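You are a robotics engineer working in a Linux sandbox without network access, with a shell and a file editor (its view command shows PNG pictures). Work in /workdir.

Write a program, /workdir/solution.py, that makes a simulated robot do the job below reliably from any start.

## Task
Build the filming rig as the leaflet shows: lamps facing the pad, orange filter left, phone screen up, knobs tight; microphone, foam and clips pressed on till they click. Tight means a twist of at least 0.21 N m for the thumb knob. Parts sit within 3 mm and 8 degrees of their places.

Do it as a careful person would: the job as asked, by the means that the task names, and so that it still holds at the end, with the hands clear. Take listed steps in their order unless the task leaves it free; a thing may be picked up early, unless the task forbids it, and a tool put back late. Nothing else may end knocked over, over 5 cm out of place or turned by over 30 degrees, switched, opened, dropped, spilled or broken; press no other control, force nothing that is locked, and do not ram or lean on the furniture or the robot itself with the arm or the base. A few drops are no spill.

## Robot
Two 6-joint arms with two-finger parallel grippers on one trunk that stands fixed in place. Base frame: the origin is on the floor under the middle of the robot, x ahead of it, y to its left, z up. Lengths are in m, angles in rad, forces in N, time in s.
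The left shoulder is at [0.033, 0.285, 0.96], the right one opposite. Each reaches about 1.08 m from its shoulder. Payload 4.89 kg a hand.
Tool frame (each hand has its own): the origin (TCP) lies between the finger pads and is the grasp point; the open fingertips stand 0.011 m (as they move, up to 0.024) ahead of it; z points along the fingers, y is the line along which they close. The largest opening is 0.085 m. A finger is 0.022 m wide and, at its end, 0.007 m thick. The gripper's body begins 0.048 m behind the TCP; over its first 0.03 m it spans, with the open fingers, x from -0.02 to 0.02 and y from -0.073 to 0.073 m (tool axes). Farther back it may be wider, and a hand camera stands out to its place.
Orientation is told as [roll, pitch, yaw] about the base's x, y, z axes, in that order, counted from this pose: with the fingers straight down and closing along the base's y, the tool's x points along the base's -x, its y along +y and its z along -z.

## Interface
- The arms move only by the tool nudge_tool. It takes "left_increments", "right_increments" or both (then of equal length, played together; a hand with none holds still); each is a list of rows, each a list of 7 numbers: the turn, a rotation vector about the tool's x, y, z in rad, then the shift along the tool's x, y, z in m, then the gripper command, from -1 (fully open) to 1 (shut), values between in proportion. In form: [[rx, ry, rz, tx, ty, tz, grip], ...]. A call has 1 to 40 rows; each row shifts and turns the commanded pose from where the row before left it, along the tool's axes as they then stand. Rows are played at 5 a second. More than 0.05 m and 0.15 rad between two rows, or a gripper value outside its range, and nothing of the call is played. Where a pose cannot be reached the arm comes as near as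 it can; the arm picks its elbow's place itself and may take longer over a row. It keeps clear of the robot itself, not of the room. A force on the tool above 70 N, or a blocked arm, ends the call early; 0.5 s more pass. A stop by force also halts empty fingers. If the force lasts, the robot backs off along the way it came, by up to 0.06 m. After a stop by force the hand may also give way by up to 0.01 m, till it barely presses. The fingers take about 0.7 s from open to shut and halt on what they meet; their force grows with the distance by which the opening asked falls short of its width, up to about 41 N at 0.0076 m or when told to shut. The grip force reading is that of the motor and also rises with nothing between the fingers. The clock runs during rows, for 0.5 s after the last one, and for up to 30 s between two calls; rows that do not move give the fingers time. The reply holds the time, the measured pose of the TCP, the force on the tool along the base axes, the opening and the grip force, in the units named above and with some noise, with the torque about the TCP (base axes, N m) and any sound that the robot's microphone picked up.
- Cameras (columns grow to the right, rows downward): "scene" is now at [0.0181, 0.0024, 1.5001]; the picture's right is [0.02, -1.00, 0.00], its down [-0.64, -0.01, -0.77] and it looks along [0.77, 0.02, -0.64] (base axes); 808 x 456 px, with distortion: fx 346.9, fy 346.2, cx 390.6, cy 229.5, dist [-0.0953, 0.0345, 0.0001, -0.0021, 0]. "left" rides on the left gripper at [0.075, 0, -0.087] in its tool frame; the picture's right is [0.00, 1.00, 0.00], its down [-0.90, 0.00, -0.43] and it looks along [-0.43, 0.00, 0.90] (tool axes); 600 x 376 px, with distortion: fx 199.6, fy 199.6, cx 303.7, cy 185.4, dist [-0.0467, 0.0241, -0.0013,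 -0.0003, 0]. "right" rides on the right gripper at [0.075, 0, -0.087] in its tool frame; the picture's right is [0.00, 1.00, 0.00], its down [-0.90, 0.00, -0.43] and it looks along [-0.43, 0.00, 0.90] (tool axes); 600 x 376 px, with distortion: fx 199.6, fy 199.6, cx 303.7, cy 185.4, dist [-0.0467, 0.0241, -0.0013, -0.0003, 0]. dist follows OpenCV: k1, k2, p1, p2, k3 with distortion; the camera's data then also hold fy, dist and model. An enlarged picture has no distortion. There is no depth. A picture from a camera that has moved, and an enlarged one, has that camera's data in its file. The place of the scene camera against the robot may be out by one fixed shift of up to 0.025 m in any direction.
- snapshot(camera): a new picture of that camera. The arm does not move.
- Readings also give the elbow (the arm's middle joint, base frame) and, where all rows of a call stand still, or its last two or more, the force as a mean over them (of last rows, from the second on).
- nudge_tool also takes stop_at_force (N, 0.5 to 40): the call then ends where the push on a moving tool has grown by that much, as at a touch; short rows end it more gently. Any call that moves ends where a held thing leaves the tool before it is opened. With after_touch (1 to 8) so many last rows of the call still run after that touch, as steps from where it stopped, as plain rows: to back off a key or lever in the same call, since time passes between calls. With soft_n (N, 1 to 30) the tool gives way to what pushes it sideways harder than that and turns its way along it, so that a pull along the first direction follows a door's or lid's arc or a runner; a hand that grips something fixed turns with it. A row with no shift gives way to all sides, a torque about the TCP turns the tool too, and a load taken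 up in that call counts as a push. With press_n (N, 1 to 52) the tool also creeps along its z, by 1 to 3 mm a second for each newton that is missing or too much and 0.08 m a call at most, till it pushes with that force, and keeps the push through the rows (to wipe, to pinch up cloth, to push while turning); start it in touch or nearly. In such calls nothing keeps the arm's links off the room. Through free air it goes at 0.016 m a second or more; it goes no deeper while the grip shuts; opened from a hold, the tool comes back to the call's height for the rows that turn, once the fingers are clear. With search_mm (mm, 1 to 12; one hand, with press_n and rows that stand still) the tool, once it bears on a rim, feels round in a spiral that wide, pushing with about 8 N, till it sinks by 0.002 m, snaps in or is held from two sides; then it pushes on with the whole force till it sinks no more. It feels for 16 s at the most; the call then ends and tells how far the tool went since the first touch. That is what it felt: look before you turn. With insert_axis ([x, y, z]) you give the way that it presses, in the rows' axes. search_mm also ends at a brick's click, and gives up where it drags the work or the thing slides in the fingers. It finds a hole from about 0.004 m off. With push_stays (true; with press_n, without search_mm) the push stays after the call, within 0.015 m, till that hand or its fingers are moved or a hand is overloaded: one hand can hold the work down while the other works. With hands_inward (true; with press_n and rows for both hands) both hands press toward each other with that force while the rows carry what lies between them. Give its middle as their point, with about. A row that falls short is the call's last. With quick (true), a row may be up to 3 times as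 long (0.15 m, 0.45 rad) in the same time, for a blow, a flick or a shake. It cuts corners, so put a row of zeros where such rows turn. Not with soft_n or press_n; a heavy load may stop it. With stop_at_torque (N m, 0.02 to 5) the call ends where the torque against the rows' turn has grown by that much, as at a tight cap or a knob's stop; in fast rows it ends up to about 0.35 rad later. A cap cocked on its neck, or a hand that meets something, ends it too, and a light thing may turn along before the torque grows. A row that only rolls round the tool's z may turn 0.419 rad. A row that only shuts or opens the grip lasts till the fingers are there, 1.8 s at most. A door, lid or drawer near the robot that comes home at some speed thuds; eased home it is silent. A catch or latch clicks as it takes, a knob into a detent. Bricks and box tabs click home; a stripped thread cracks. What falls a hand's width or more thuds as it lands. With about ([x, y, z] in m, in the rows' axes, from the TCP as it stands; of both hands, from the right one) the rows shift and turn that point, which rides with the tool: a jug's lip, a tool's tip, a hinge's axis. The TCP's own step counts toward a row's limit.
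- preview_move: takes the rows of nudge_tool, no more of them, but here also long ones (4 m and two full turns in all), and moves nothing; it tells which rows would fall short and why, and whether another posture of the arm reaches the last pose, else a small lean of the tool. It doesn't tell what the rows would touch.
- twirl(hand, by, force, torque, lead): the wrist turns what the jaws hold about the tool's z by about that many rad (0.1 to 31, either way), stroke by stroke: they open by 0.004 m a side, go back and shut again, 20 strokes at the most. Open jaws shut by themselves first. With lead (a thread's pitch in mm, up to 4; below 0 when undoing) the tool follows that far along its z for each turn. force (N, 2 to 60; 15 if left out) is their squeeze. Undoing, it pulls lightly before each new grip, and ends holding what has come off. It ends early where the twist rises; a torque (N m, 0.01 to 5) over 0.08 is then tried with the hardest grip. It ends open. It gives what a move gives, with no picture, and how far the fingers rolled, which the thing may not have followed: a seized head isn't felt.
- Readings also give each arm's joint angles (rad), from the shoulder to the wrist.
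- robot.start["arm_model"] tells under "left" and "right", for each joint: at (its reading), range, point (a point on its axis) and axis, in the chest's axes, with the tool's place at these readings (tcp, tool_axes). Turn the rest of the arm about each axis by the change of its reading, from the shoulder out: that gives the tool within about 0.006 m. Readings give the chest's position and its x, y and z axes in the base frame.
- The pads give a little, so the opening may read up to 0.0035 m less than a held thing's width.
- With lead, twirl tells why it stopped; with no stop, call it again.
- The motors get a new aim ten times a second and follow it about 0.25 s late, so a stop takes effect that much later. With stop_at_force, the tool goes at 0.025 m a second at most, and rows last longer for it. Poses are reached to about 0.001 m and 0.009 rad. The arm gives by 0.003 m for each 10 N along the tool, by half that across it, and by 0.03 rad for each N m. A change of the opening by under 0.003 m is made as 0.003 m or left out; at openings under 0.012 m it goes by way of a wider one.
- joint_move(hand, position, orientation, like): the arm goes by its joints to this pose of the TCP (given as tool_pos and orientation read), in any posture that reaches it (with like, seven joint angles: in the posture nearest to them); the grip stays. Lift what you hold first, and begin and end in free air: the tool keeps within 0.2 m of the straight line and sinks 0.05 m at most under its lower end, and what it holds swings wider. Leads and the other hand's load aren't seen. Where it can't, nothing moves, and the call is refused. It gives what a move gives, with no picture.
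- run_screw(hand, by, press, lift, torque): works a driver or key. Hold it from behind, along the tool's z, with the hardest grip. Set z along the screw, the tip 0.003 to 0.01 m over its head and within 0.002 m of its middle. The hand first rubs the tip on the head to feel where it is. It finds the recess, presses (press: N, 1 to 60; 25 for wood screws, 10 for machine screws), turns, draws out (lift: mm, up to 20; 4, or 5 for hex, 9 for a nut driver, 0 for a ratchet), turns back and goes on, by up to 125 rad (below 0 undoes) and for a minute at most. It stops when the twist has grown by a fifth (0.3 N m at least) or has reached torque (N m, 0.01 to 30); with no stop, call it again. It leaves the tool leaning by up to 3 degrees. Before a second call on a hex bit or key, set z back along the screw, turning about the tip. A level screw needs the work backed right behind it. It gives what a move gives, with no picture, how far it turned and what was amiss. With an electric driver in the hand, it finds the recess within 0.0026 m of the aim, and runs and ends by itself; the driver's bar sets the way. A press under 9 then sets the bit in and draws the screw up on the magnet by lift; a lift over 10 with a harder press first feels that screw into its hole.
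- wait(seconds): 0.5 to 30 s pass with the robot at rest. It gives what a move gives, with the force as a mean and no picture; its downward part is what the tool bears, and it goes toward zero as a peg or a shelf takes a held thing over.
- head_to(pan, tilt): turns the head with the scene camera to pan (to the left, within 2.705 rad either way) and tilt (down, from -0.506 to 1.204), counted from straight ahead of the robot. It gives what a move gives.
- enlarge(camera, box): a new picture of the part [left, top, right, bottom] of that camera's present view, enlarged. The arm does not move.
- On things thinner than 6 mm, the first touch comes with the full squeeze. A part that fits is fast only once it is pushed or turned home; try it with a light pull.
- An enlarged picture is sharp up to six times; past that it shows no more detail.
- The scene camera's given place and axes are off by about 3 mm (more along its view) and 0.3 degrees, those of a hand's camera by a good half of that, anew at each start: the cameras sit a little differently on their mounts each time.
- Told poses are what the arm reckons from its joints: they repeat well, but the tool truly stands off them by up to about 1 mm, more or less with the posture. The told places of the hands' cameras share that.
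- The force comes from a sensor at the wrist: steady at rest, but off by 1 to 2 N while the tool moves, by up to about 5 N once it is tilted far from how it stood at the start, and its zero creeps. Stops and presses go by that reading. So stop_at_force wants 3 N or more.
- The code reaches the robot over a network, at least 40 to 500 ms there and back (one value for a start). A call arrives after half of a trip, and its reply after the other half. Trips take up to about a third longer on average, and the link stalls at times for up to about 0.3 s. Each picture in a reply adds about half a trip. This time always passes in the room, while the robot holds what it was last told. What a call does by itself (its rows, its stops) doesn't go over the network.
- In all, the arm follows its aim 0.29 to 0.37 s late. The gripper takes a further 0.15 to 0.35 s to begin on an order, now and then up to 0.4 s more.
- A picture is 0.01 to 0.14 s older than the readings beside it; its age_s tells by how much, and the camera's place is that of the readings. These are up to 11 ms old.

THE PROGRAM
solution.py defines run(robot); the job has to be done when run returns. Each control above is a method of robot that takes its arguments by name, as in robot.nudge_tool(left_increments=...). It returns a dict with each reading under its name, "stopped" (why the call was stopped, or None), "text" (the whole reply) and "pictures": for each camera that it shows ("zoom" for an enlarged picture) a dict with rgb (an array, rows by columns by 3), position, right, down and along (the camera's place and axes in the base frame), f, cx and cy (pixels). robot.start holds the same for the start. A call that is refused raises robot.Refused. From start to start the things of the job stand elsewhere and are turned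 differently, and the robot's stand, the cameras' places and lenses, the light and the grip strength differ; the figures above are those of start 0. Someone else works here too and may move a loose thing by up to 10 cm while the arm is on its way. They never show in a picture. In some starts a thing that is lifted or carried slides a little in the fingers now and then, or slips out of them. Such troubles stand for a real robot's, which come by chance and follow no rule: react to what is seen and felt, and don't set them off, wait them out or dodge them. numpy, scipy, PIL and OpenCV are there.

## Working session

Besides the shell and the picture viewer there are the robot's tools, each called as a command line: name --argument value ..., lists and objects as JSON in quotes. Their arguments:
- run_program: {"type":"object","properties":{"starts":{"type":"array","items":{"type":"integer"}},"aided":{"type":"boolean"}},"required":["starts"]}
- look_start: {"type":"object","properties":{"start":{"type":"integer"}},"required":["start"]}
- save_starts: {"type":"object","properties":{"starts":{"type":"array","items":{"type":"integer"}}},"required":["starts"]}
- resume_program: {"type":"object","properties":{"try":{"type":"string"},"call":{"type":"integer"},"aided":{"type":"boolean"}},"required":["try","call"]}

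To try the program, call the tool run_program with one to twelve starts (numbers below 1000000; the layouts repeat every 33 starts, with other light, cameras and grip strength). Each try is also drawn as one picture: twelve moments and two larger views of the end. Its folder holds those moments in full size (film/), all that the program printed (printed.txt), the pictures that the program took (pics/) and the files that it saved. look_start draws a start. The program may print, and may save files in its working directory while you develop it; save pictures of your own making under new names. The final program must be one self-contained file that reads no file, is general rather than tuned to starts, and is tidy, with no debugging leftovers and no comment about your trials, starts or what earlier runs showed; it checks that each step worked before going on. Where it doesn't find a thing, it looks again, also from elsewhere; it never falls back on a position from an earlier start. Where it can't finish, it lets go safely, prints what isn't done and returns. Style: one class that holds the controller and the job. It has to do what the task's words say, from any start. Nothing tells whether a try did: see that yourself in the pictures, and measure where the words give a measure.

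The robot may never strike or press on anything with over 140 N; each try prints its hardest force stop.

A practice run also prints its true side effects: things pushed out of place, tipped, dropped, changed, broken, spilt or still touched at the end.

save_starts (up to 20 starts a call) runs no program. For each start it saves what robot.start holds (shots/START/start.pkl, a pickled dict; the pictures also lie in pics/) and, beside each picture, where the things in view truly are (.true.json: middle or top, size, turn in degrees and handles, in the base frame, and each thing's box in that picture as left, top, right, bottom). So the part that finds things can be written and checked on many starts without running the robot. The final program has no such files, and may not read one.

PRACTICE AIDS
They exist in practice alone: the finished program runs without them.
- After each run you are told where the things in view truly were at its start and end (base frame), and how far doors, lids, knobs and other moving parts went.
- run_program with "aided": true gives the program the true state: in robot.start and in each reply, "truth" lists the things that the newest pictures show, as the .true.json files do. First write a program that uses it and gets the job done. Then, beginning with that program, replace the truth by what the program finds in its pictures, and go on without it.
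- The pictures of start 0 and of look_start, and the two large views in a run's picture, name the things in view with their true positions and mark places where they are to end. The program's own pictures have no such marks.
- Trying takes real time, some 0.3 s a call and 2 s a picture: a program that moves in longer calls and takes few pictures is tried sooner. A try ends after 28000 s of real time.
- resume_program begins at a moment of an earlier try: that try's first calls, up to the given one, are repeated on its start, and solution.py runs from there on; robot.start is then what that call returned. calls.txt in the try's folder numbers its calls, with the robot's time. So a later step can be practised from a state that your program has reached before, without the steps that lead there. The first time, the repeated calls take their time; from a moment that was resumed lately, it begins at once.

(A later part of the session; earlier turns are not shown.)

```bash
cd /workdir; rm -f stopat resume.json; cp -r src src_bak_026; cat src/m_class.py
```

```text
# ---------------------------------------------------------------- the robot and its job

ON_TABLE = [0.004, 0.004, 0.0005, 0.001, 0.001, 0.02]
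PARKED = {name: pose((0.4, -0.45 * side, 1.16), DOWN) for name, side in SIDE.items()}
OVERHEAD = {name: pose((0.65, -0.2 * side, 1.15), DOWN) for name, side in SIDE.items()}


class Trouble(Exception):
    """Something did not work out; look tells whether things may lie otherwise than thought."""

    def __init__(self, reason, look=True):
        super().__init__(reason)
        self.look = look


class RigBuilder:
    """Controls the robot and does the job."""

    def __init__(self, robot):
        self.robot, self.reply = robot, robot.start
        self.kinds, self.models = part_kinds(), fixture_shapes()
        self.things = [Record(kind=kind, shape=kind.shape, pose=None, support=0.0, host=None, hint=None, misses=[], pressed=False)
                       for kind in self.kinds.values() for _ in range(kind.count)]
        self.fixtures, self.decoys, self.hands = [], [], {}
        self.wall, self.steps, self.base = 0.65, leaflet_steps(), None
        self.clicks, self.surveys, self.mishaps, self.stale = 0, 0, 0, True
        for name in SIDE:
            hand = self.hands[name] = Record(name=name, gap=FULL_OPEN, load=None, views=[], retreat=[], calibrated=False, lens=robot.start["pictures"][name])
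            hand.aim = self.measured(hand)
            hand.mount = hand.told_mount = inv(hand.aim) @ told_pose(hand.lens)

    # ------------------------------------------------------------ moving

    def reading(self, hand, name):
        return np.array(self.reply[f"{hand.name}_{name}"], float)

    def measured(self, hand):
        turn = Rotation.from_euler("xyz", self.reading(hand, "orientation")).as_matrix()
        return pose(self.reading(hand, "tool_pos"), turn @ DOWN)

    def play(self, hand, poses, rest=2, **options):
        """Sends the hand through the poses and lets it come to rest. Tells whether it went all the way.

        The robot takes rows to four decimals, so each row makes up for the rounding of those before it.
        """
        chain, rows = [hand.aim], []
        for T in poses:
            step = inv(chain[-1]) @ T
            rows.append(np.r_[rotvec(step[:3, :3]), step[:3, 3]].round(4))
            chain.append(chain[-1] @ pose(rows[-1][3:], rot(rows[-1][:3])))
        rows = np.c_[rows + [np.zeros(6)] * rest, np.full(len(rows) + rest, 1 - 2 * hand.gap / FULL_OPEN)]
        for chunk in np.array_split(rows, -(-len(rows) // 40)):
            self.reply = self.robot.nudge_tool(**{hand.name + "_increments": chunk.tolist()}, **options)
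            self.clicks += any(sound in str(self.reply.get("heard")) for sound in ("click", "snap"))
            log("   play", hand.name, len(chunk), options, brief(self, hand, chain[-1]))  #D
            stop = self.reply["stopped"] or ("out of reach" if "out of reach" in self.reply["text"] else "")
            if stop:
                break
        here = self.measured(hand)
        if "as far along as the tool got" in stop:
            way = path(chain[:1] + chain, 0.1 * MM)
            hand.aim = way[np.linalg.norm(inv(here) @ way - np.eye(4), axis=1).dot([0.05, 0.05, 0.05, 1]).argmin()]
        else:
            hand.aim = here if stop or "press_n" in options else chain[-1]
        if "left the tool" in stop and hand.load and len(poses):
            self.play(hand, [], 5)
            self.check_grip(hand)
            raise Trouble("it slipped in the fingers", look=False)
        return not stop and np.linalg.norm(here[:3, 3] - chain[-1][:3, 3]) < 4 * MM

    def reckon(self, hand):
        """In free air, takes up what the aim has strayed from the arm beyond the arm's own scatter."""
        here = self.measured(hand)
        shift, turn = here[:3, 3] - hand.aim[:3, 3], rotvec(here[:3, :3] @ hand.aim[:3, :3].T)
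        hand.aim = pose(here[:3, 3] - np.clip(shift, -0.4 * MM, 0.4 * MM), rot(-np.clip(turn, -0.004, 0.004)) @ here[:3, :3])

    def settle(self, hand, goal, back, tip=0 * Z, within=0.2 * MM):
        """Brings the given point of the tool exactly onto the line that leads back from a near goal.

        Each move ends a little off in a way of its own, so it is repeated till one ends well.
        """
        self.play(hand, line(hand.aim, goal, 0.004), 3)
        self.reckon(hand)
        for number in range(10):
            miss = place(self.measured(hand), tip) - place(goal, tip)
            miss -= unit(back) * (miss @ unit(back))
            log("   settle", 1000 * miss)  #D
            if np.linalg.norm(miss) < within * (1 + 0.1 * number):
                break
            hand.aim = shifted(hand.aim, miss * (0.4 if number else 0.2))
            self.play(hand, [shifted(goal, 1.2 * MM * (unit(back) - unit(miss))), goal], 3)

    def creep(self, hand, goal, force, step):
        """Goes straight to the goal in steps of that length, but stops at a touch. Tells whether it got there."""
        return self.play(hand, line(hand.aim, goal, step), stop_at_force=force)

    def set_gap(self, hand, gap):
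        hand.gap = float(np.clip(gap, 0, FULL_OPEN))
        self.play(hand, [], 1)

    def opening(self, hand):
        return float(np.clip(self.reading(hand, "opening"), 0, FULL_OPEN))

    def obstacles(self, without=None):
        return [thing for thing in self.things + self.fixtures
                if thing is not without and thing.pose is not None and not self.holder(thing)]

    def loose(self):
        return [thing for thing in self.things[1:] if thing.host is None]

    def clearance(self, hand, poses, balls, obstacles=None, far=0.03, passing=False):
        """For each pose, how near the arm and the balls that ride on its tool come to anything, counted up to far.

        In passing the arm may use some of the berth that is given to the wall.
        """
        links = arm_at(hand.name, joints_of(hand.name, poses)[0])[1]
        points = np.concatenate([place(poses, balls[:, :3]), links], 1)
        radii = np.r_[balls[:, 3], np.full(links.shape[1], LINK_RADIUS)]
        gaps = np.minimum((np.minimum(points[..., 2] - TABLE, self.wall + 0.03 * passing - points[..., 1]) - radii).min(1), far)
        lows, highs = (points - radii[:, None]).min(1) - far, (points + radii[:, None]).max(1) + far
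        for thing in [self.idle_arm(hand)] + (self.obstacles() if obstacles is None else obstacles):
            corners = place(thing.pose, thing.shape.corners)
            near = (lows < corners.max(0)).all(1) & (highs > corners.min(0)).all(1) & (gaps > -0.005)
            gaps[near] = np.minimum(gaps[near], gap_to(thing.shape, thing.pose, points[near], radii, far).min(1))
        return gaps

    def idle_arm(self, hand):
        """The room that the other arm takes up while it waits."""
        return Record(shape=self.models["arm"], pose=shifted(PARKED[hand.name], -2 * PARKED[hand.name][1, 3] * Y))

    def outline(self, hand):
        """Balls that cover the hand as it is now, with what it holds."""
        balls = hand_balls(self.opening(hand))
        return np.vstack([balls, part_balls(hand.load.shape, hand.hold)]) if hand.load else balls

    def route(self, hand, goal):
        """A way to the goal that rises, swings over all things and sinks again; None if there is none."""
        balls = self.outline(hand)

        def room(poses):
            return self.clearance(hand, poses, balls, passing=True)

        def ramps(T):
            least = min(room(T[None])[0] - 1.5 * MM, 10 * MM)
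            for back, height in product((0, 0.07, 0.14), (0, 0.03, 0.07, 0.12, 0.18, 0.26)):
                stops = [T] + [T @ pose(-back * Z)] * (back > 0)
                stops += [raised(hand.name, stops[-1], height)] * (height > 0)
                poses = np.concatenate([T[None]] + [line(A, B, 0.025) for A, B in zip(stops, stops[1:])])
                if room(poses).min() >= least and not (back and reach_room(hand.name, poses).min() < 0):
                    yield back + height, poses
                    if height > 0.2:
                        return

        if np.abs(inv(hand.aim) @ goal - np.eye(4)).max() < 0.2:
            straight = np.concatenate([hand.aim[None], line(hand.aim, goal, 0.005)])
            gaps = room(straight)
            if gaps.min() > min(gaps[0], gaps[-1], 8 * MM) - MM and reach_room(hand.name, straight).min() > 0:
                return line(hand.aim, goal, 0.015)
        pairs = sorted(product(ramps(hand.aim), ramps(goal)), key=lambda pair: pair[0][0] + pair[1][0])
        for stops, ((_, up), (_, down)) in product(([], [OVERHEAD[hand.name]]), pairs):
            stops = [up[-1], *stops, down[-1]]
            across = np.concatenate([up[-1:]] + [swing(hand.name, A, B) for A, B in zip(stops, stops[1:])])
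            if (place(across, balls[:, :3])[..., 2] - balls[:, 3]).min() > TABLE + 0.065 and room(across).min() > 0.018:
                return np.concatenate([up[1:], across[1:], down[::-1][1:]])
        return None

    def clear_way(self, hand):
        """Takes the other hand out of this one's way."""
        for other in self.hands.values():
            if other is not hand and np.linalg.norm(other.aim[:3, 3] - PARKED[other.name][:3, 3]) > 0.02:
                self.follow(other, PARKED[other.name])

    def travel(self, hand, goal):
        """Takes the hand to the goal through free air."""
        self.clear_way(hand)
        self.follow(hand, goal)

    def follow(self, hand, goal):
        way = self.route(hand, goal)
        if way is None:
            raise Trouble("no free way for the arm")
        self.play(hand, way)
        if self.reply["stopped"] or np.linalg.norm(self.measured(hand)[:3, 3] - goal[:3, 3]) > 0.015:
            raise Trouble("the arm was held up on its way")
        self.reckon(hand)

    # ------------------------------------------------------------ looking

    def blockers(self, hand, tool, past_load=True):
        """What is in the way of the hand's camera: fingers, palm and the held part."""
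        gap = self.opening(hand)
        found = [(self.models["finger"], tool @ pose((0, side * gap / 2, tip_reach(gap)), rot(Z * np.pi * (side < 0))))
                 for side in (-1, 1)] + [(self.models["palm"], tool)]
        return found + [(hand.load.shape, tool @ hand.hold)] if past_load and hand.load else found

    def window(self, hand, tool, point, radius):
        """The middle and half the size of the part of the camera's picture that shows the surroundings of a point."""
        lens = hand.lens
        seen = place(inv(tool @ hand.mount), point)
        ray = seen[:2] / seen[2]
        middle = lens["f"] * ray * (1 + lens["dist"][0] * (ray @ ray) + lens["dist"][1] * (ray @ ray) ** 2)
        size = np.array(lens["rgb"].shape[1::-1])
        half = size / 2 * np.clip(2 * lens["f"] * radius / seen[2] / size[1], 0.167, 1)
        return np.clip(middle + [lens["cx"], lens["cy"]], half, size - half), half

    def imagine(self, hand, tool, point, radius):
        """The view, without its picture, that shoot would give from that pose of the tool."""
        lens, (middle, half) = hand.lens, self.window(hand, tool, point, radius)
        zoom = len(lens["rgb"]) / 2 / half[1]
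        return Record(rgb=lens["rgb"], pose=tool @ hand.mount, f=zoom * lens["f"], blockers=self.blockers(hand, tool),
                      centre=zoom * ([lens["cx"], lens["cy"]] - middle + half))

    def shoot(self, hand, point, radius, past_load=True):
        """An enlarged picture of the surroundings of a point, from where the hand is."""
        middle, half = self.window(hand, hand.aim, point, radius)
        picture = self.robot.enlarge(camera=hand.name, box=np.r_[middle - half, middle + half].tolist())["pictures"]["zoom"]
        tool = told_pose(picture) @ inv(hand.told_mount)
        view = make_view(picture, tool @ hand.mount, self.blockers(hand, tool, past_load))
        view.tool = tool
        return view

    def calibrate(self, hand):
        """Finds how the hand's camera really sits, from where it sees the open fingertips."""
        view = self.shoot(hand, place(hand.aim, -0.002 * Z), 0.04)
        view.blockers = []
        T, support = refine(self.models["fingertips"], view.tool, [view], [0.0025] * 3 + [0.004] * 3)
        log("calibrate", hand.name, support, 1000 * (inv(T) @ view.pose - hand.mount)[:3, 3])  #D
        if support > 0.6:
            hand.mount = inv(T) @ view.pose
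        return support > 0.6

    def vantages(self, hand, point, distance, sight, upright=0.0):
        """Tool poses from which the camera sees the point along about that sight, best first.

        With upright the picture's long side is kept across the table.
        """
        leans = [rot(np.radians(lean) * rot(Z * np.radians(way)) @ X)
                 for lean in (0, 10, 20, 30, 40, 50) for way in (range(0, 360, 30) if lean else [0])]
        ray = hand.mount[:3, :3] @ unit(np.array([0, -0.33, 1]))
        spins = rot(np.radians(np.arange(0, 360, 20))[:, None] * Z) @ DOWN @ turn_onto(ray, Z)
        poses = np.tile(np.eye(4), (len(leans) * len(spins), 1, 1))
        poses[:, :3, :3] = (np.array(leans)[:, None] @ spins).reshape(-1, 3, 3)
        sights = poses[:, :3, :3] @ ray
        poses[:, :3, 3] = point - distance * sights - poses[:, :3, :3] @ hand.mount[:3, 3]
        journey = np.abs(joints_of(hand.name, poses)[0] - joints_of(hand.name, hand.aim)[0]).max(1)
        cost = angle(sights, sight) + 0.1 * journey + upright * np.abs(poses[:, 0, 1])
        order = np.argsort(cost)
        poses = poses[order[reach_room(hand.name, poses[order]) > 0.005]]
        for batch in np.array_split(poses, len(poses) // 40 + 1):
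            yield from batch[self.clearance(hand, batch, self.outline(hand)) > 0.02]

    def survey(self):
        """Overlapping pictures of the whole working area, each time from other places."""
        views, sight = [], -Z + 0.25 * min(self.surveys, 1) * rot(2.4 * self.surveys * Z) @ X
        self.surveys += 1
        for name, columns in (("right", (-0.44, -0.2, 0.04)), ("left", (0.27, 0.5))):
            hand = self.hands[name]
            for row, x in enumerate((0.66, 0.82, 0.98)):
                for y in columns[::(-1) ** row]:
                    views += self.look(hand, np.array([x, y, TABLE]), 0.14, 0.4, sight, 0.7)
        return views

    def look(self, hand, point, radius, distance, sight, upright=0.0):
        """A list with a picture of that place, if the hand can get a view of it."""
        for goal in islice(self.vantages(hand, point, distance, sight, upright), 6):
            if self.route(hand, goal) is not None:
                self.travel(hand, goal)
                hand.calibrated = hand.calibrated or self.calibrate(hand)
                return [self.shoot(hand, point, radius)]
        return []

    def find_furniture(self, views):
        """Finds the trays and the leaflet, and from them the table's front edge, the wall and where the holders have their parts."""
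        for name, side in SIDE.items():
            shape, T = self.models[name + " tray"], tray_pose(views, np.array([0.83, 0.06 - 0.305 * side, TABLE]))
            T = refine(shape, T, views, [0.002, 0.002, 1e-5, 1e-5, 1e-5, 0.01])[0]
            self.fixtures.append(Record(shape=shape, pose=T))
        left, right = (tray.pose for tray in self.fixtures)
        self.middle = (left[:3, 3] + right[:3, 3]) / 2
        self.front, self.wall = self.middle[0] - 0.195, self.middle[1] + 0.61
        self.fixtures.append(Record(shape=self.models["leaflet"], pose=leaflet_pose(views, self.middle)))
        self.area = self.middle[:2] + [[-0.24, -0.62], [0.28, 0.6]]
        holders = {"upright": [left @ pose((0.12, -0.1, 0.008)), right @ pose((0.12, 0.1, 0.008))],
                   "microphone": [right @ pose((0.11, -0.09, 0.008))],
                   "orange filter": [left @ pose((-0.035, -0.015, 0.008), rot(Z * np.pi / 2))],
                   "blue filter": [right @ pose((-0.035, 0.015, 0.008), rot(Z * np.pi / 2))]}
        for thing in self.things:
            if thing.kind.name in holders:
                thing.pose = holders[thing.kind.name].pop()

    def mask(self, views, things):
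        """Marks what these things and the wall hide in the views; parts may lie on the plates of trays and base."""
        beyond = [np.array(list(product(xs, ys, [0]))) for xs, ys in (((-0.4, 0, 0.4), (0.635, 0.9)), ((-0.5, -0.2), (0.4, 0.9)))]
        for view in views:
            cover(view, beyond, pose(self.middle))
            for thing in things:
                cover(view, thing.shape.solids[int(thing.shape.radius > 0.15):] or thing.shape.solids, thing.pose)

    def take_stock(self):
        """Looks the whole table over and finds the base and all loose parts, the most telling ones first."""
        views = self.survey()
        if not self.fixtures:
            self.find_furniture(views)
        self.mask(views, self.fixtures)
        self.find_base(views)
        self.check_rig()
        bare = copies(views)
        self.mask(views, [self.base] + [thing for thing in self.things if thing.host])
        doubtful = []
        for thing in [thing for thing in self.loose() if not self.holder(thing)]:
            fit = self.recheck(thing, bare if self.aloft(thing) else views)
            if fit[1] > 0.45:
                self.mask(views, [thing])
            else:
                doubtful.append((thing, fit))
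                thing.pose = None
        for thing, (T, score) in doubtful:
            if thing.kind.name == "lamp" and self.surveys == 1:
                for view in views:
                    cover(view, self.base.shape.solids, self.base.pose)
            thing.pose = self.find(thing, views, bare, [] if T is None else [(T, score + 0.21)])
            log("stock", thing.kind.name, "" if thing.pose is None else lying(thing.pose, thing.shape), "" if T is None or thing.pose is None else moved(T, thing.pose, thing.shape))  #D
            self.mask(views, [thing] * (thing.pose is not None))
        show("survey", views, [(t.shape, t.pose) for t in self.obstacles() if hasattr(t, "kind")])  #D
        self.stale = False

    def recheck(self, thing, views):
        """The pose of a loose part near where it was last seen, and its merit."""
        if thing.pose is None:
            return None, 0.0
        views = showing(views, thing.shape, thing.pose)
        T, support = refine(thing.shape, thing.pose, views, [0.002, 0.002, 0.0005, 0.02, 0.02, 0.03], self.others(thing))
        log("  recheck", thing.kind.name, "%.2f %.2f" % (support, merit(thing.shape, T, views, support)), moved(thing.pose, T, thing.shape))  #D
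        return thing.pose, merit(thing.shape, T, views, support)

    def find(self, thing, views, bare, fits):
        """The likeliest pose of a loose part, of the given fits and those that the views suggest; None if there is none.

        The bare views also show what lies on the rig.
        """
        kind, shape = thing.kind, thing.shape

        def score(fit):
            middle = place(fit[0], shape.middle)
            taken = any(np.linalg.norm(place(other.pose, other.shape.middle) - middle) < 0.012 for other in self.obstacles(thing))
            return fit[1] - taken - (middle[0] < self.front - 0.025) - 0.15 * sum(name == kind.name and np.linalg.norm(point - middle) < 0.015 for name, point in self.decoys)

        spots = [spot for tone in kind.tones for spot in likely_spots(views, tone, 0.8 * shape.radius, self.area, 4)]
        if spots:
            fits.append(search(kind, views, spots))
        if thing.hint is not None and max(map(score, fits), default=0) < 0.6:
            spots += [spot for tone in kind.tones for spot in likely_spots(bare, tone, 0.8 * shape.radius, thing.hint[:2] + [[-0.1], [0.1]], 2)]
            spreads = [0.005 + 0.3 * shape.radius] * len(spots) + [0.01, 0.03, 0.03, 0.06, 0.06]
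            fits += [rummage(kind, bare, spots + 5 * [thing.hint], spreads, ground) for ground in self.reliefs(thing)]
            fits += [self.recheck(Record(**{**vars(thing), "pose": self.seat(spot)[0]}), bare)
                     for spot in self.next_step() if spot.kind == kind.name and spot.part is None]
        log("  shares", np.array([fit[1] for fit in fits]), np.array([score(fit) for fit in fits]))  #D
        return max((fit for fit in fits if score(fit) > 0.2), key=score, default=(None, 0))[0]

    def reliefs(self, thing):
        """What the part may have come to rest on: the low things alone and, if there are any, the high ones too."""
        things = [other for other in self.obstacles(thing) if other is not self.fixtures[2]]
        low = [other for other in things if other.pose[2, 3] < TABLE + 0.1]
        return [relief(low)] + [relief(things)] * (len(low) < len(things))

    def aloft(self, thing):
        """Whether a loose part was last seen on top of something."""
        return thing.pose is not None and place(thing.pose, thing.shape.corners)[:, 2].min() > MAT + 0.016

    def rig_shape(self):
        """The base with all that is built on it, as one shape."""
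        base = self.things[0]
        solids = [(place(inv(base.pose) @ thing.pose, points), tone) for thing in self.things if thing.host
                  for points, tone in zip(thing.shape.solids, thing.shape.tones)]
        return make_shape(list(zip(base.shape.solids, base.shape.tones)) + solids, pitch=4) if solids else base.shape

    def find_base(self, views):
        """Finds the base roughly, with what is built on it."""
        base = self.things[0]
        rig = Record(**{**vars(base.kind), "shape": self.rig_shape()})
        if self.base is None:
            base.pose = search(rig, views, likely_spots(views, "slate", 0.13, self.area, 4) or [self.middle])[0]
        else:
            fits = [refine(rig.shape, guess, views, ON_TABLE)
                    for guess in (base.pose, search(rig, views, [place(base.pose, rig.shape.middle)], 8)[0])]
            log("rig", np.array([fit[1] for fit in fits]), moved(base.pose, fits[1][0], base.shape))  #D
            self.relocate(base, fits[int(fits[1][1] > fits[0][1] + 0.1)][0])

    def check_rig(self):
        """Takes a close look at the base and what is built on it. Parts that have left their places count as loose again."""
        base, shape, first = self.things[0], self.rig_shape(), self.steps[0][0]
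        point = place(base.pose, shape.middle)
        views = self.look_around(self.nearest_hand(point), point, 0.14, 0.23 + shape.high[2], 2, 0.3)
        T, support = refine(shape, base.pose, views, ON_TABLE)
        log("base", support, moved(base.pose, T, base.shape), lying(T, base.shape)); show("base", views, [(shape, T)])  #D
        if support < 0.5:
            raise Trouble("the base can't be found")
        self.relocate(base, T)
        self.base, first.part, first.fast = base, base, True
        for spot in [spot for step in self.steps[1:] for spot in step if spot.part]:
            if any(support.part is None for support in [spot.host] + spot.posts) or not self.confirm(spot.part, spot, views, 4.5 * MM):
                spot.part.host, spot.part.hint = None, spot.part.pose[:3, 3].copy()
                spot.part, spot.fast = None, False
            elif self.slid_out(spot):
                spot.fast = False

    def others(self, thing):
        """The things around this one, as they may hide it."""
        return [(other.shape, other.pose) for other in self.obstacles(thing)]

    def look_around(self, hand, point, radius, distance, count, lean=0.45):
        """Pictures of a place from several sides, which change with each mishap."""
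        outward = unit((point - SHOULDER * [1, SIDE[hand.name], 1]) * [1, 1, 0])
        views = [view for way in np.linspace(-1.3, 1.3, count) + 0.9 * self.mishaps
                 for view in self.look(hand, point, radius, distance, rot(lean * np.cross(rot(way * Z) @ outward, Z)) @ -Z)]
        if not views:
            raise Trouble("the cameras can't get a view of it")
        return views

    def nearest_hand(self, point):
        return self.hands["left" if point[1] > 0 else "right"]

    def inspect(self, thing):
        """Looks closely at a loose part and finds how it lies."""
        shape, point = thing.shape, place(thing.pose, thing.shape.middle)
        views = self.look_around(self.nearest_hand(point), point, shape.radius + 0.015, max(0.19, 2 * shape.radius + 0.03), 2)

        def fitted(guess):
            T, support = refine(shape, guess, views, [0.002] * 3 + [0.03] * 3, self.others(thing))
            return merit(shape, T, views, support), support, T

        fits = [fitted(thing.pose)]
        if not self.aloft(thing):
            masked = copies(views)
            self.mask(masked, [other for other in self.obstacles(thing) if other.shape.high[2] < 0.1])
            fits.append(fitted(search(thing.kind, masked, [point], 3)[0]))
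        if max(fit[1] for fit in fits) < 0.75:
            fits += [fitted(T) for T in wander(shape, thing.pose, views, pose(point), [0.006] * 3 + [0.2] * 3)]
        if max(fit[1] for fit in fits) < 0.7:
            fits += [fitted(rummage(thing.kind, views, [point], [0.3 * shape.radius], ground)[0]) for ground in self.reliefs(thing)]
        if thing.kind.name in FLAT:
            fits.append(fitted(max(fits, key=lambda fit: fit[0])[2] @ pose(2 * shape.skin[:, 2].mean() * Z, rot(np.pi * X))))
        score, thing.support, T = max(fits, key=lambda fit: fit[0] + 0.005 * fit[2][2, 2])
        log("inspect", thing.kind.name, "support %.2f of" % thing.support, np.array([f[1] for f in fits]), np.array([f[0] for f in fits]), moved(thing.pose, T, shape), lying(T, shape)); show("inspect", views, [(shape, T)])  #D
        if thing.support < 0.5 or score < 0.45 - 0.03 * self.mishaps:
            self.decoys.append((thing.kind.name, point))
            thing.pose, thing.hint = None, point
            raise Trouble("it is not where it was")
        thing.pose = T
```

```bash
cd /workdir; cat src/n_plan.py; sed -n 1,290p src/o_act.py
```

```text
    # ------------------------------------------------------------ planning

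    def jaw_room(self, hand, thing, T, tools, gap):
        """How near the hand, that far open, comes to anything on its way to these grips on a part at that pose."""
        poses = np.concatenate([tools @ pose(-back * Z) for back in (0, 0.012, 0.025, APPROACH)])
        obstacles = self.obstacles(thing) + [Record(shape=thing.shape, pose=T)]
        return self.clearance(hand, poses, hand_balls(min(gap, FULL_OPEN)), obstacles, 5 * MM).reshape(4, -1).min(0)

    def crowding(self, hand, thing, state, tools, width):
        """What the nearness of other things adds to the cost of these grips."""
        poses = np.concatenate([shifted(tools, way) for way in state.ways])
        shut = self.clearance(hand, poses, hand_balls(width), self.obstacles(thing), 5 * MM).reshape(len(state.ways), -1).min(0)
        narrow, wide = (self.jaw_room(hand, thing, state.pose, tools, width + 2 * margin) for margin in (state.margin, 7 * MM))
        above = self.clearance(hand, shifted(tools, 0.2 * Z), hand_balls(width), [], passing=True)
        reached = (reach_room(hand.name, tools @ pose(-APPROACH * Z)) > 0.002) & (above > 0.02)
        costs = 0.25 * np.clip(1 - shut / (4 * MM), 0, 1) + 0.25 * np.clip(1 - np.minimum(wide, shut + MM) / (2 * MM), 0, 1)
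        return np.where(reached & (np.minimum(shut, narrow) > 0.9 * MM), costs, np.inf)

    def parking(self, thing, ups):
        """Poses with one of these sides up in which the part could be set down on free ground, each with what it costs."""
        grid = np.array(list(product(np.arange(self.front + 0.05, self.middle[0] + 0.14, 0.01),
                                     self.middle[1] + np.arange(-0.52, 0.53, 0.01), [TABLE])))
        size, level = min(thing.shape.radius, 0.06), np.ones(len(grid), bool)
        for tray in self.fixtures[:2]:
            inside = (tray.shape.high - np.abs(place(inv(tray.pose), grid)))[:, :2].min(1)
            grid[inside > 0, 2], level = MAT, level & (np.abs(inside) > 0.8 * size + 0.005)
        points = np.vstack([place(other.pose, np.vstack([other.shape.edge, other.shape.skin])) for other in self.obstacles(thing)])
        crowd = cKDTree(points[points[:, 2] > MAT + 0.5 * MM, :2])
        room = crowd.query(grid[:, :2])[0] - size
        level &= (np.abs(place(inv(self.base.pose), grid)) > self.base.shape.high + size + 0.01)[:, :2].any(1)
        costs = (10 * np.clip(0.055 - room, 0, 1) + 0.5 * np.linalg.norm(grid - thing.pose[:3, 3], axis=1)
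                 + 0.7 * (grid[:, 0] - self.front))
        costs[~level | (room < 0.012)] = np.inf
        turns, found = ways_to_lie(ups, thing.kind.turns, 30), []
        while len(turns) and costs.min() < np.inf and len(found) < 7 * len(turns):
            spot = grid[costs.argmin()]
            found += [(T, costs.min()) for T in resting(thing.shape, turns, spot, spot[2])
                      for outline in [place(T, thing.shape.edge)[:, :2]] if crowd.query(outline)[0].min() > 6 * MM
                      and outline[:, 0].min() > self.front + 0.015 and outline[:, 1].max() < self.wall - 0.04]
            costs[np.linalg.norm((grid - spot) * [0.7, 1, 0], axis=1) < 0.1] = np.inf
        return found

    def way_out(self, thing):
        """The shifts that take a loose part into free air: up, or first out of a seat that it is partly in."""
        for spot in self.next_step():
            seat, way = self.seat(spot)
            left = seat[:3, 3] + way - thing.pose[:3, 3]
            if spot.kind == thing.kind.name and np.linalg.norm(left - way / 2) < np.linalg.norm(way) / 2 + 3 * MM:
                return [unit(way) * (left @ unit(way)), unit(way) * (left @ unit(way)) + LIFT * Z]
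        return [LIFT * Z]

    def plan(self, thing, goals, way, parking=(), leaning=False):
        """The cheapest chain of moves that takes the part to one of the goals, which it enters against that way.

        Goals and parking are poses with what they cost. Gives the chain's cost and its first move, or None if there is none.
        """
        kind, hands = thing.kind, list(self.hands.values())
        lifted = [0 * Z, LIFT * Z]
        states = [Record(pose=thing.pose, ways=[0 * Z] + self.way_out(thing), margin=3.5 * MM, extra=0.0)]
        states += [Record(pose=T, ways=[0 * Z, way / 2, way, way + HOVER * Z], margin=2 * MM, extra=cost) for T, cost in goals]
        states += [Record(pose=T, ways=lifted, margin=3.5 * MM, extra=REGRIP + cost) for T, cost in parking]
        costs = np.array([[ease(hand.name, kind, state.pose, state.ways[::len(state.ways) - 1]) for state in states] for hand in hands], np.float32)
        for k, state in enumerate(states):
            costs[:, k] += headroom(kind, state.pose) + (upper_end(kind, state.pose) if leaning and 0 < k <= len(goals) else 0)
        for name, tool in thing.misses:
            unlike = np.sum(((thing.pose @ kind.grips)[..., :3, :3] - tool[:3, :3]) ** 2, (-1, -2))
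            costs[list(self.hands).index(name), 0] += 0.1 + 0.5 * np.exp(-4 * unlike)
        best, checked = costs.min(2), np.zeros(costs.shape, bool)
        for _ in range(400):
            cost, moves = cheapest(best, np.array([state.extra for state in states]) + 1e-3, len(goals))
            open_ends = [(h, a, b) for h, g, *ends in moves for a, b in (ends, ends[::-1]) if not checked[h, a, costs[h, a, :, g].argmin(), g]]
            if not open_ends:
                break
            for h, a, b in open_ends:
                promise = np.where(checked[h, a], np.inf, costs[h, a] + best[h, b])
                likes, grips = np.unravel_index(np.argsort(promise, None)[:min(80, np.isfinite(promise).sum())], promise.shape)
                for width in np.unique(kind.widths[grips]):
                    like, grip = likes[kind.widths[grips] == width], grips[kind.widths[grips] == width]
                    costs[h, a, like, grip] += self.crowding(hands[h], thing, states[a], states[a].pose @ kind.grips[like, grip], width)
                checked[h, a, likes, grips], best[h, a] = True, costs[h, a].min(0)
        if open_ends or not moves:
            return np.inf, None
        h, grip, _, end = moves[0]
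        take, leave = (kind.grips[costs[h, k, :, grip].argmin(), grip] for k in (0, end))
        return cost, Record(hand=hands[h], grip=take, width=kind.widths[grip], target=states[end].pose @ leave @ inv(take),
                            last=end <= len(goals) and not leaning)

    def plan_turning(self, thing, seat, way):
        """The first move that brings a flat part right side up, handy for its seat: it is leant on an edge and let down."""
        start, goals = thing.pose, []
        for T, cost in self.parking(thing, [Z]):
            thing.pose = T
            cost += min(self.plan(thing, [(seat, 0)], way)[0], 8)
            goals += [(tipped(thing.shape, T, lean * T[:3, :3] @ axis), cost + lean)
                      for axis, lean in product((X, -X, Y, -Y), (0.6, 1.0, 1.2))]
        thing.pose = start
        return self.plan(thing, goals, LIFT * Z, self.parking(thing, [-Z]), leaning=True)[1]

    # ------------------------------------------------------------ taking and giving

    def widest_gap(self, hand, thing, tool, width, margins):
        """The widest opening that the surroundings allow for this grip."""
        gaps = np.minimum(width + 2 * MM * np.array(margins), FULL_OPEN)
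        rooms = np.array([self.jaw_room(hand, thing, thing.pose, tool[None], gap)[0] for gap in gaps])
        return gaps[np.argmax(rooms >= min(rooms.max(), 2.5 * MM))]

    def pick(self, thing, move):
        """Takes the part by the planned grip and lifts it. A grip that fails is less liked from then on."""
        hand, shape, soft = move.hand, thing.shape, thing.kind.name == "foam"
        tool = thing.pose @ move.grip
        thing.misses.append((hand.name, tool))
        gap = self.widest_gap(hand, thing, tool, move.width, (10, 7, 5, 3.5))
        self.clear_way(hand)
        self.set_gap(hand, gap)
        self.travel(hand, tool @ pose(-APPROACH * Z))
        view = self.shoot(hand, place(thing.pose, shape.middle), shape.radius + 0.005)
        T, support = refine(shape, thing.pose, [view], [0.002, 0.002, 0.0005, 0.01, 0.01, 0.02], self.others(thing))
        log("pick", thing.kind.name, hand.name, "gap %.1f" % (1000 * hand.gap), "support %.2f" % support, moved(thing.pose, T, shape)); show("pick", [view], [(shape, T)])  #D
        if support < 0.6 * thing.support:
            thing.hint = place(thing.pose, shape.middle)
            raise Trouble("it is not where it was")
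        thing.pose, tool = T, T @ move.grip
        hand.retreat = [tool @ pose(-APPROACH * Z)]
        self.settle(hand, hand.retreat[0], -tool[:3, 2], within=0.45 * MM)
        if not self.creep(hand, tool, 7, 0.004):
            raise Trouble("the fingers met something on their way", look=False)
        for squeeze in (move.width + MM, move.width - 0.005, move.width - 0.005) if soft else [0]:
            self.set_gap(hand, squeeze)
        if not soft and not max(move.width - 0.007, 0.002) < self.opening(hand) < move.width + 0.002:
            self.set_gap(hand, gap)
            raise Trouble("the fingers did not close on it", look=False)
        hand.retreat = [shifted(hand.aim, way) for way in self.way_out(thing)]
        hand.load, hand.hold, hand.width, hand.views = thing, inv(move.grip), move.width, []
        if not self.play(hand, path([hand.aim] + hand.retreat, 0.005), stop_at_force=20):
            self.play(hand, line(hand.aim, tool, 0.003))
            self.release(hand)
            raise Trouble("it is stuck", look=False)
        hand.retreat, thing.misses, thing.pressed = [], thing.misses[:-1], False
        self.measure_hold(hand)

    def note_hold(self, hand, view):
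        """Keeps a picture of the held part, in the tool's frame."""
        hand.views.append(Record(**{**vars(view), "pose": hand.mount, "blockers": self.blockers(hand, np.eye(4), False)}))

    def measure_hold(self, hand):
        """Finds how the part sits in the hand, which is in free air. Tells whether it has stayed as it was.

        It may have slid and turned between the pads. If not, the earlier pictures with their other backgrounds count too.
        """
        self.check_grip(hand)
        shape, soft, gap = hand.load.shape, hand.load.kind.name == "foam", self.opening(hand)
        if soft:
            across = hand.hold[1, :3]
            shape = make_shape([(shape.corners + np.outer(shape.corners @ across, across) * (gap / hand.width - 1), "red")])
        self.note_hold(hand, self.shoot(hand, place(hand.aim @ hand.hold, shape.middle), shape.radius + 0.012, past_load=False))
        newest, pads = hand.views[-1:], (tip_reach(gap) - 0.006) * Z

        def fitted(T, views, sigma):
            return refine(shape, T, views, sigma, pivot=place(inv(T), pads))

        steady = fitted(hand.hold, hand.views[-5:], [0.0012, 0.0005, 0.0012, 0.012, 0.02, 0.012])[0]
        T, support = steady, fitted(steady, newest, [1e-4] * 3 + [1e-3] * 3)[1]
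        seen = [support]  #D
        for spread, enough in (([0.004, 0, 0.004, 0.03, 0.1, 0], 0.9), ([0.012, 0.001, 0.012, 0.15, 0.5, 0.15], 0.6)):
            if support < enough:
                fits = [fitted(guess, newest, [0.0015, 0.0005, 0.0015, 0.03, 0.04, 0.02])
                        for guess in (T, shifted(T, spread[2] * Z), *wander(shape, hand.hold, newest, pose(pads), spread))]
                T, support = max([(T, support + min(0.1, 0.4 * (1 - support)))] + fits, key=lambda fit: fit[1])
                seen += [fit[1] for fit in fits]  #D
        log("hold", np.array([support] + seen), moved(hand.hold, T, shape), "open %.1f" % (1000 * gap), len(hand.views), "" if T is steady else "SLID"); show("hold", newest, [(shape, T)])  #D
        if soft and support < 0.7:
            self.set_gap(hand, 0)
            self.check_grip(hand)
        stayed = T is steady and np.abs(place(T, shape.corners) - place(hand.hold, shape.corners)).max() < 3 * MM
        hand.hold, hand.views = T, hand.views if stayed else newest
        return stayed

    def check_grip(self, hand):
        """If the fingers have met, notes that the part is gone and has to be looked for around here."""
        if self.opening(hand) < 1.5 * MM:
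            hand.load.pose, hand.load.hint, hand.load = None, place(hand.aim @ hand.hold, hand.load.shape.middle), None
            raise Trouble("it slipped out of the fingers")

    def release(self, hand):
        """Lets go of the part where it is and draws the hand back."""
        thing, hand.load = hand.load, None
        thing.pose, hand.retreat = self.measured(hand) @ hand.hold, [hand.aim @ pose(-APPROACH * Z)]
        self.set_gap(hand, self.widest_gap(hand, thing, hand.aim, max(self.opening(hand) + MM, hand.width), (7, 5, 3.5, 2)))
        self.draw_back(hand)

    def draw_back(self, hand):
        """Takes the hand back into free air the way it came."""
        stops, hand.retreat = hand.retreat, []
        if stops:
            self.play(hand, path([hand.aim] + stops, 0.004 if hand.load else 0.012))
            self.reckon(hand)

    def suits(self, hand, targets, ways):
        """Which of these poses of the held part the hand can reach, with room for itself, when shifted by each of the ways."""
        good = np.ones(len(targets), bool)
        for way in ways:
            tools = shifted(targets, way) @ inv(hand.hold)
            good &= (reach_room(hand.name, tools) > 0) & (tools[:, 2, 2] < -0.2)
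            good[good] = self.clearance(hand, tools[good], hand_balls(hand.width), far=5 * MM) > 0
        return good

    def put_down(self, hand, target=None):
        """Sets the held part down in that pose or, if the hand can't, in the best other one."""
        thing = hand.load
        if target is None or not self.suits(hand, target[None], [0.5 * MM * Z, 0.015 * Z])[0]:
            options = self.parking(thing, thing.kind.stands) + [(T, cost + 3) for T, cost in self.parking(thing, thing.kind.ups)]
            targets = np.concatenate([T @ like_turns(thing.kind.turns) for T, _ in options])
            costs = np.repeat([cost for _, cost in options], thing.kind.turns) + (targets @ inv(hand.hold))[:, 2, 2]
            order = np.argsort(costs)
            batches = (batch[self.suits(hand, batch, [0.5 * MM * Z, 0.015 * Z])] for batch in np.array_split(targets[order], len(order) // 100 + 1))
            target = next((batch[0] for batch in batches if len(batch)), None)
        if target is None:
            T = hand.aim @ hand.hold
            target = resting(thing.shape, T[None, :3, :3], place(options[0][0], thing.shape.middle), MAT)[0]
        self.travel(hand, shifted(target, 0.015 * Z) @ inv(hand.hold))
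        self.measure_hold(hand)
        tool = target @ inv(hand.hold)
        self.travel(hand, shifted(tool, 0.012 * Z))
        self.creep(hand, shifted(tool, -3 * MM * Z), 4, MM)
        log("PUT", offset(self, hand, target))  #D
        if thing.kind.name in FLAT and abs(target[2, 2]) < 0.95:
            self.let_down(hand)
        else:
            self.release(hand)

    def let_down(self, hand):
        """Lets go of a flat part that leans on an edge. Where it can turn between the pads, the hand first guides it down."""
        thing, T = hand.load, self.measured(hand) @ hand.hold
        fall = rotvec(turn_onto(T[:3, 2] * np.sign(T[2, 2]), Z))
        if abs(unit(fall) @ hand.aim[:3, 1]) > 0.9:
            pads = np.array([(x * MM, 0, tip_reach(hand.width) - 4 * MM) for x in (-8, 0, 8)])
            pad = pads[np.abs(place(inv(hand.hold), pads) - thing.shape.middle)[:, 2].argmin()]
            rise = rotvec(turn_onto(hand.aim[:3, 2], -Z))
            poses = np.array([pose(place(tipped(thing.shape, T, k * fall) @ inv(hand.hold), pad), rot(k * rise) @ hand.aim[:3, :3])
                              for k in np.linspace(0, 0.85, 30)]) @ pose(-pad)
            free = (reach_room(hand.name, poses) > 0) & (self.clearance(hand, poses, hand_balls(hand.width + 0.01)) > 2 * MM)
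            hand.load = None
            self.play(hand, poses[np.minimum.accumulate(free)], stop_at_force=15)
            log("LET DOWN", np.minimum.accumulate(free).sum(), self.reading(hand, "ft_force"), 1000 * self.opening(hand))  #D
            hand.load = thing
        self.release(hand)
        thing.pose = tipped(thing.shape, T, fall)

    # ------------------------------------------------------------ fitting

    def relocate(self, thing, T):
        """Notes a new pose of a part, which what is built on it shares."""
        for other in self.things:
            if other.host is thing:
                self.relocate(other, T @ inv(thing.pose) @ other.pose)
        thing.pose = T

    def peek(self, hand, tool, host, point, radius):
        """Measures the host around that point from two places near that pose of the tool, past what the hand holds."""
        offsets = np.array(list(product(*[np.arange(-3, 4) * 0.018] * 2, (0.012, 0.03, 0.055))))
        poses = shifted(np.tile(tool, (len(offsets), 1, 1)), offsets)
        poses = poses[reach_room(hand.name, poses) > 0.002]
        poses = poses[self.clearance(hand, poses, self.outline(hand)) > 7 * MM]
        others, sigma = self.others(host), np.array([0.002, 0.002, 0.001, 0.006, 0.006, 0.01])
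        if len(poses) > 1:
            insights = np.array([insight(host.shape, host.pose, self.imagine(hand, T, point, radius), others, point) for T in poses])
            spreads = np.linalg.inv(insights[:, None] + insights + np.diag(sigma ** -2.0))[..., [0, 1, 2], [0, 1, 2]] @ [1, 1, 0.3]
            away = np.linalg.norm(poses[:, :3, 3] - tool[:3, 3], axis=1)
            costs = np.log(spreads) + 3 * (away[:, None] + away) + 9 * np.eye(len(poses))
            views = []
            for T in poses[list(np.unravel_index(costs.argmin(), costs.shape))]:
                self.travel(hand, T)
                views.append(self.shoot(hand, point, radius))
                if hand.load:
                    self.note_hold(hand, views[-1])
            log("  peek spread %.2f" % (1000 * np.sqrt(spreads.flat[costs.argmin()])))  #D
        else:
            views = self.look_around(hand, point, radius + 0.02, 0.22, 2, 0.3)
        T, support = refine(host.shape, host.pose, views, sigma, others, pivot=place(inv(host.pose), point))
        log("host", host.kind.name, len(views), "support %.2f" % support, "d", 1000 * (place(T @ inv(host.pose), point) - point), "r", np.degrees(rotvec(T[:3, :3] @ host.pose[:3, :3].T)), "lean", np.degrees(T[:2, 2])); show("host", views, [(host.shape, T)], others)  #D
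        if support < 0.45:
            raise Trouble("the rig is not where it was")
        self.relocate(host, T)

    def seat(self, spot):
        """Where the part of that place is to end, and the way from there to where it is free."""
        host = spot.host.part.pose
        T = host @ spot.at
        if spot.posts:
            left, right = (place(post.part.pose, 0.1505 * Z) for post in spot.posts)
            T = pose((left + right) / 2, turn_onto(T[:3, 0], (right - left) * [1, 1, 0]) @ T[:3, :3])
        return T, host[:3, :3] @ spot.way

    def goal(self, spot):
        """Where the part of that place is let go, and the way from there to where it is free."""
        seat, way = self.seat(spot)
        return shifted(seat, spot.drop), way - spot.drop

    def best_like(self, hand, spot, like):
        """Of the part's like turns in its seat, the one nearest to the given one that suits the way it is held."""
        (seat, way), likes = self.seat(spot), like_turns(hand.load.kind.turns)
        likes = likes[self.suits(hand, seat @ likes, [unit(way) * 1.5 * MM + spot.drop, way, way + HOVER * Z])]
        if not len(likes):
            self.put_down(hand)
            raise Trouble("it has to be gripped anew", look=False)
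        return likes[np.abs(likes - like).sum((1, 2)).argmin()]

    def find_seat(self, hand, spot, like, hold):
        """Measures what a part is to sit on, with the tool turned as it is when it brings the part in that hold."""
        (seat, way), shape = self.seat(spot), self.kinds[spot.kind].shape
        T = shifted(seat @ like, way + HOVER * Z)
        radius = 0.05 if spot.posts else max(0.05, shape.high[:2].max() + 0.02)
        marks = [(post.part, place(post.part.pose, 0.16 * Z)) for post in spot.posts]
        for mark, point in marks or [(spot.host.part, seat[:3, 3] + way[2] * Z)]:
            self.peek(hand, shifted(T, (point - place(T, shape.middle)) * [1, 1, 0]) @ inv(hold), mark, point, radius)

    def line_up(self, hand, spot, like, aside, peeking):
        """Measures the held part, and the seat if peeking, and brings the part exactly before its seat, or that far aside.

        Gives the pose that it is to reach.
        """
        for _ in range(3):
            like = self.best_like(hand, spot, like)
            if peeking:
                self.find_seat(hand, spot, like, hand.hold)
            seat, way = self.seat(spot)
            target = shifted(seat @ like, spot.host.part.pose[:3, :3] @ aside)
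            self.travel(hand, shifted(target, way + HOVER * Z) @ inv(hand.hold))
            if self.measure_hold(hand):
                break
        target = target @ inv(like) @ self.best_like(hand, spot, like)
        goal = shifted(target, way + HOVER * Z) @ inv(hand.hold)
        if np.abs(goal - hand.aim).max() > 0.03:
            self.travel(hand, goal)
        self.settle(hand, goal, Z, hand.hold[:3, 3])
        return target

    def slide_in(self, hand, spot, target):
        """Moves the held part into its seat, and feels around for it if it is stopped at the mouth. Tells whether it got in."""
        way, tool, lamp = self.seat(spot)[1], target @ inv(hand.hold), spot.kind == "lamp"
        slack = spot.slack if lamp else max(spot.slack, 0.3 * way[2])

        def short():
            return ((self.measured(hand) @ hand.hold)[:3, 3] - target[:3, 3]) @ unit(way)

        hand.retreat, hand.views = [shifted(tool, way), shifted(tool, way + HOVER * Z)], []
        if lamp:
            touched = not self.creep(hand, shifted(hand.aim, -(HOVER + 4 * MM) * Z), 4, MM) and self.reply["stopped"]
            log("DOWN", bool(touched), offset(self, hand, target))  #D
            if not touched or self.measured(hand)[2, 3] > tool[2, 3] + 3 * MM:
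                del hand.retreat[0]
                return False
            tool[2, 3] = hand.retreat[0][2, 3] = hand.aim[2, 3] - 0.4 * MM
            self.play(hand, hand.retreat[:1], 3)
        self.creep(hand, shifted(tool, -0.008 * unit(way)), 8 if lamp else 6, 1.3 * MM)
        log("IN", "short %.1f" % (1000 * short()), offset(self, hand, target))  #D
        if short() > slack:
            self.play(hand, [], 1, press_n=10, search_mm=3, insert_axis=(-unit(way) @ hand.aim[:3, :3]).tolist())
            log("IN searched", "short %.1f" % (1000 * short()), offset(self, hand, target))  #D
            if spot.host.kind == "lamp":
                spot.host.fast = spot.host.part.pressed = False
        hand.retreat[0] = shifted(hand.aim, way - (short() - MM) * unit(way))
        return -0.012 < short() < slack

    def insert(self, hand, spot, like):
        """Guides the held part into its seat. Where that fails, it measures anew, and then tries a little to each side."""
        for attempt, aside in enumerate(1.3 * MM * np.array([0 * Z, 0 * Z, X, -X, Y, -Y])):
            if self.slide_in(hand, spot, self.line_up(hand, spot, like, aside, attempt or spot.kind not in LOFTY)):
                return
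            self.draw_back(hand)
        self.put_down(hand)
        raise Trouble("it does not go in", look=False)

    def push(self, hand, force, out=Z):
        """Presses against that direction with that force, and eases off again."""
        self.creep(hand, shifted(hand.aim, -force * 0.7 * MM * out), force, MM)
        log("PUSHED", force, self.reading(hand, "ft_force"))  #D
        self.play(hand, line(hand.aim, self.measured(hand), 0.003))

    def press_home(self, thing, spot, force):
        """Presses a part that stands in its seat further in, with the shut fingers of the hand that can do it more upright."""
        out, balls = unit(self.seat(spot)[1]), hand_balls(0)
        point = place(thing.pose, thing.shape.high * Z) if out[2] > 0.5 else place(thing.pose, 0.022 * Z) + 0.031 * out
        hands = sorted(self.hands.values(), key=lambda hand: np.linalg.norm(hand.aim[:3, 3] - point))
        for tilt, hand in product(np.radians([0, 15, -15, 30, -30, 45, -45]), hands):
            tools = np.array([pose(point, rot(yaw * Z) @ rot(tilt * Y) @ DOWN) @ pose(-tip_reach(0) * Z - 0.008 * np.sign(tilt) * X)
                              for yaw in np.radians(np.arange(0, 360, 15))])
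```

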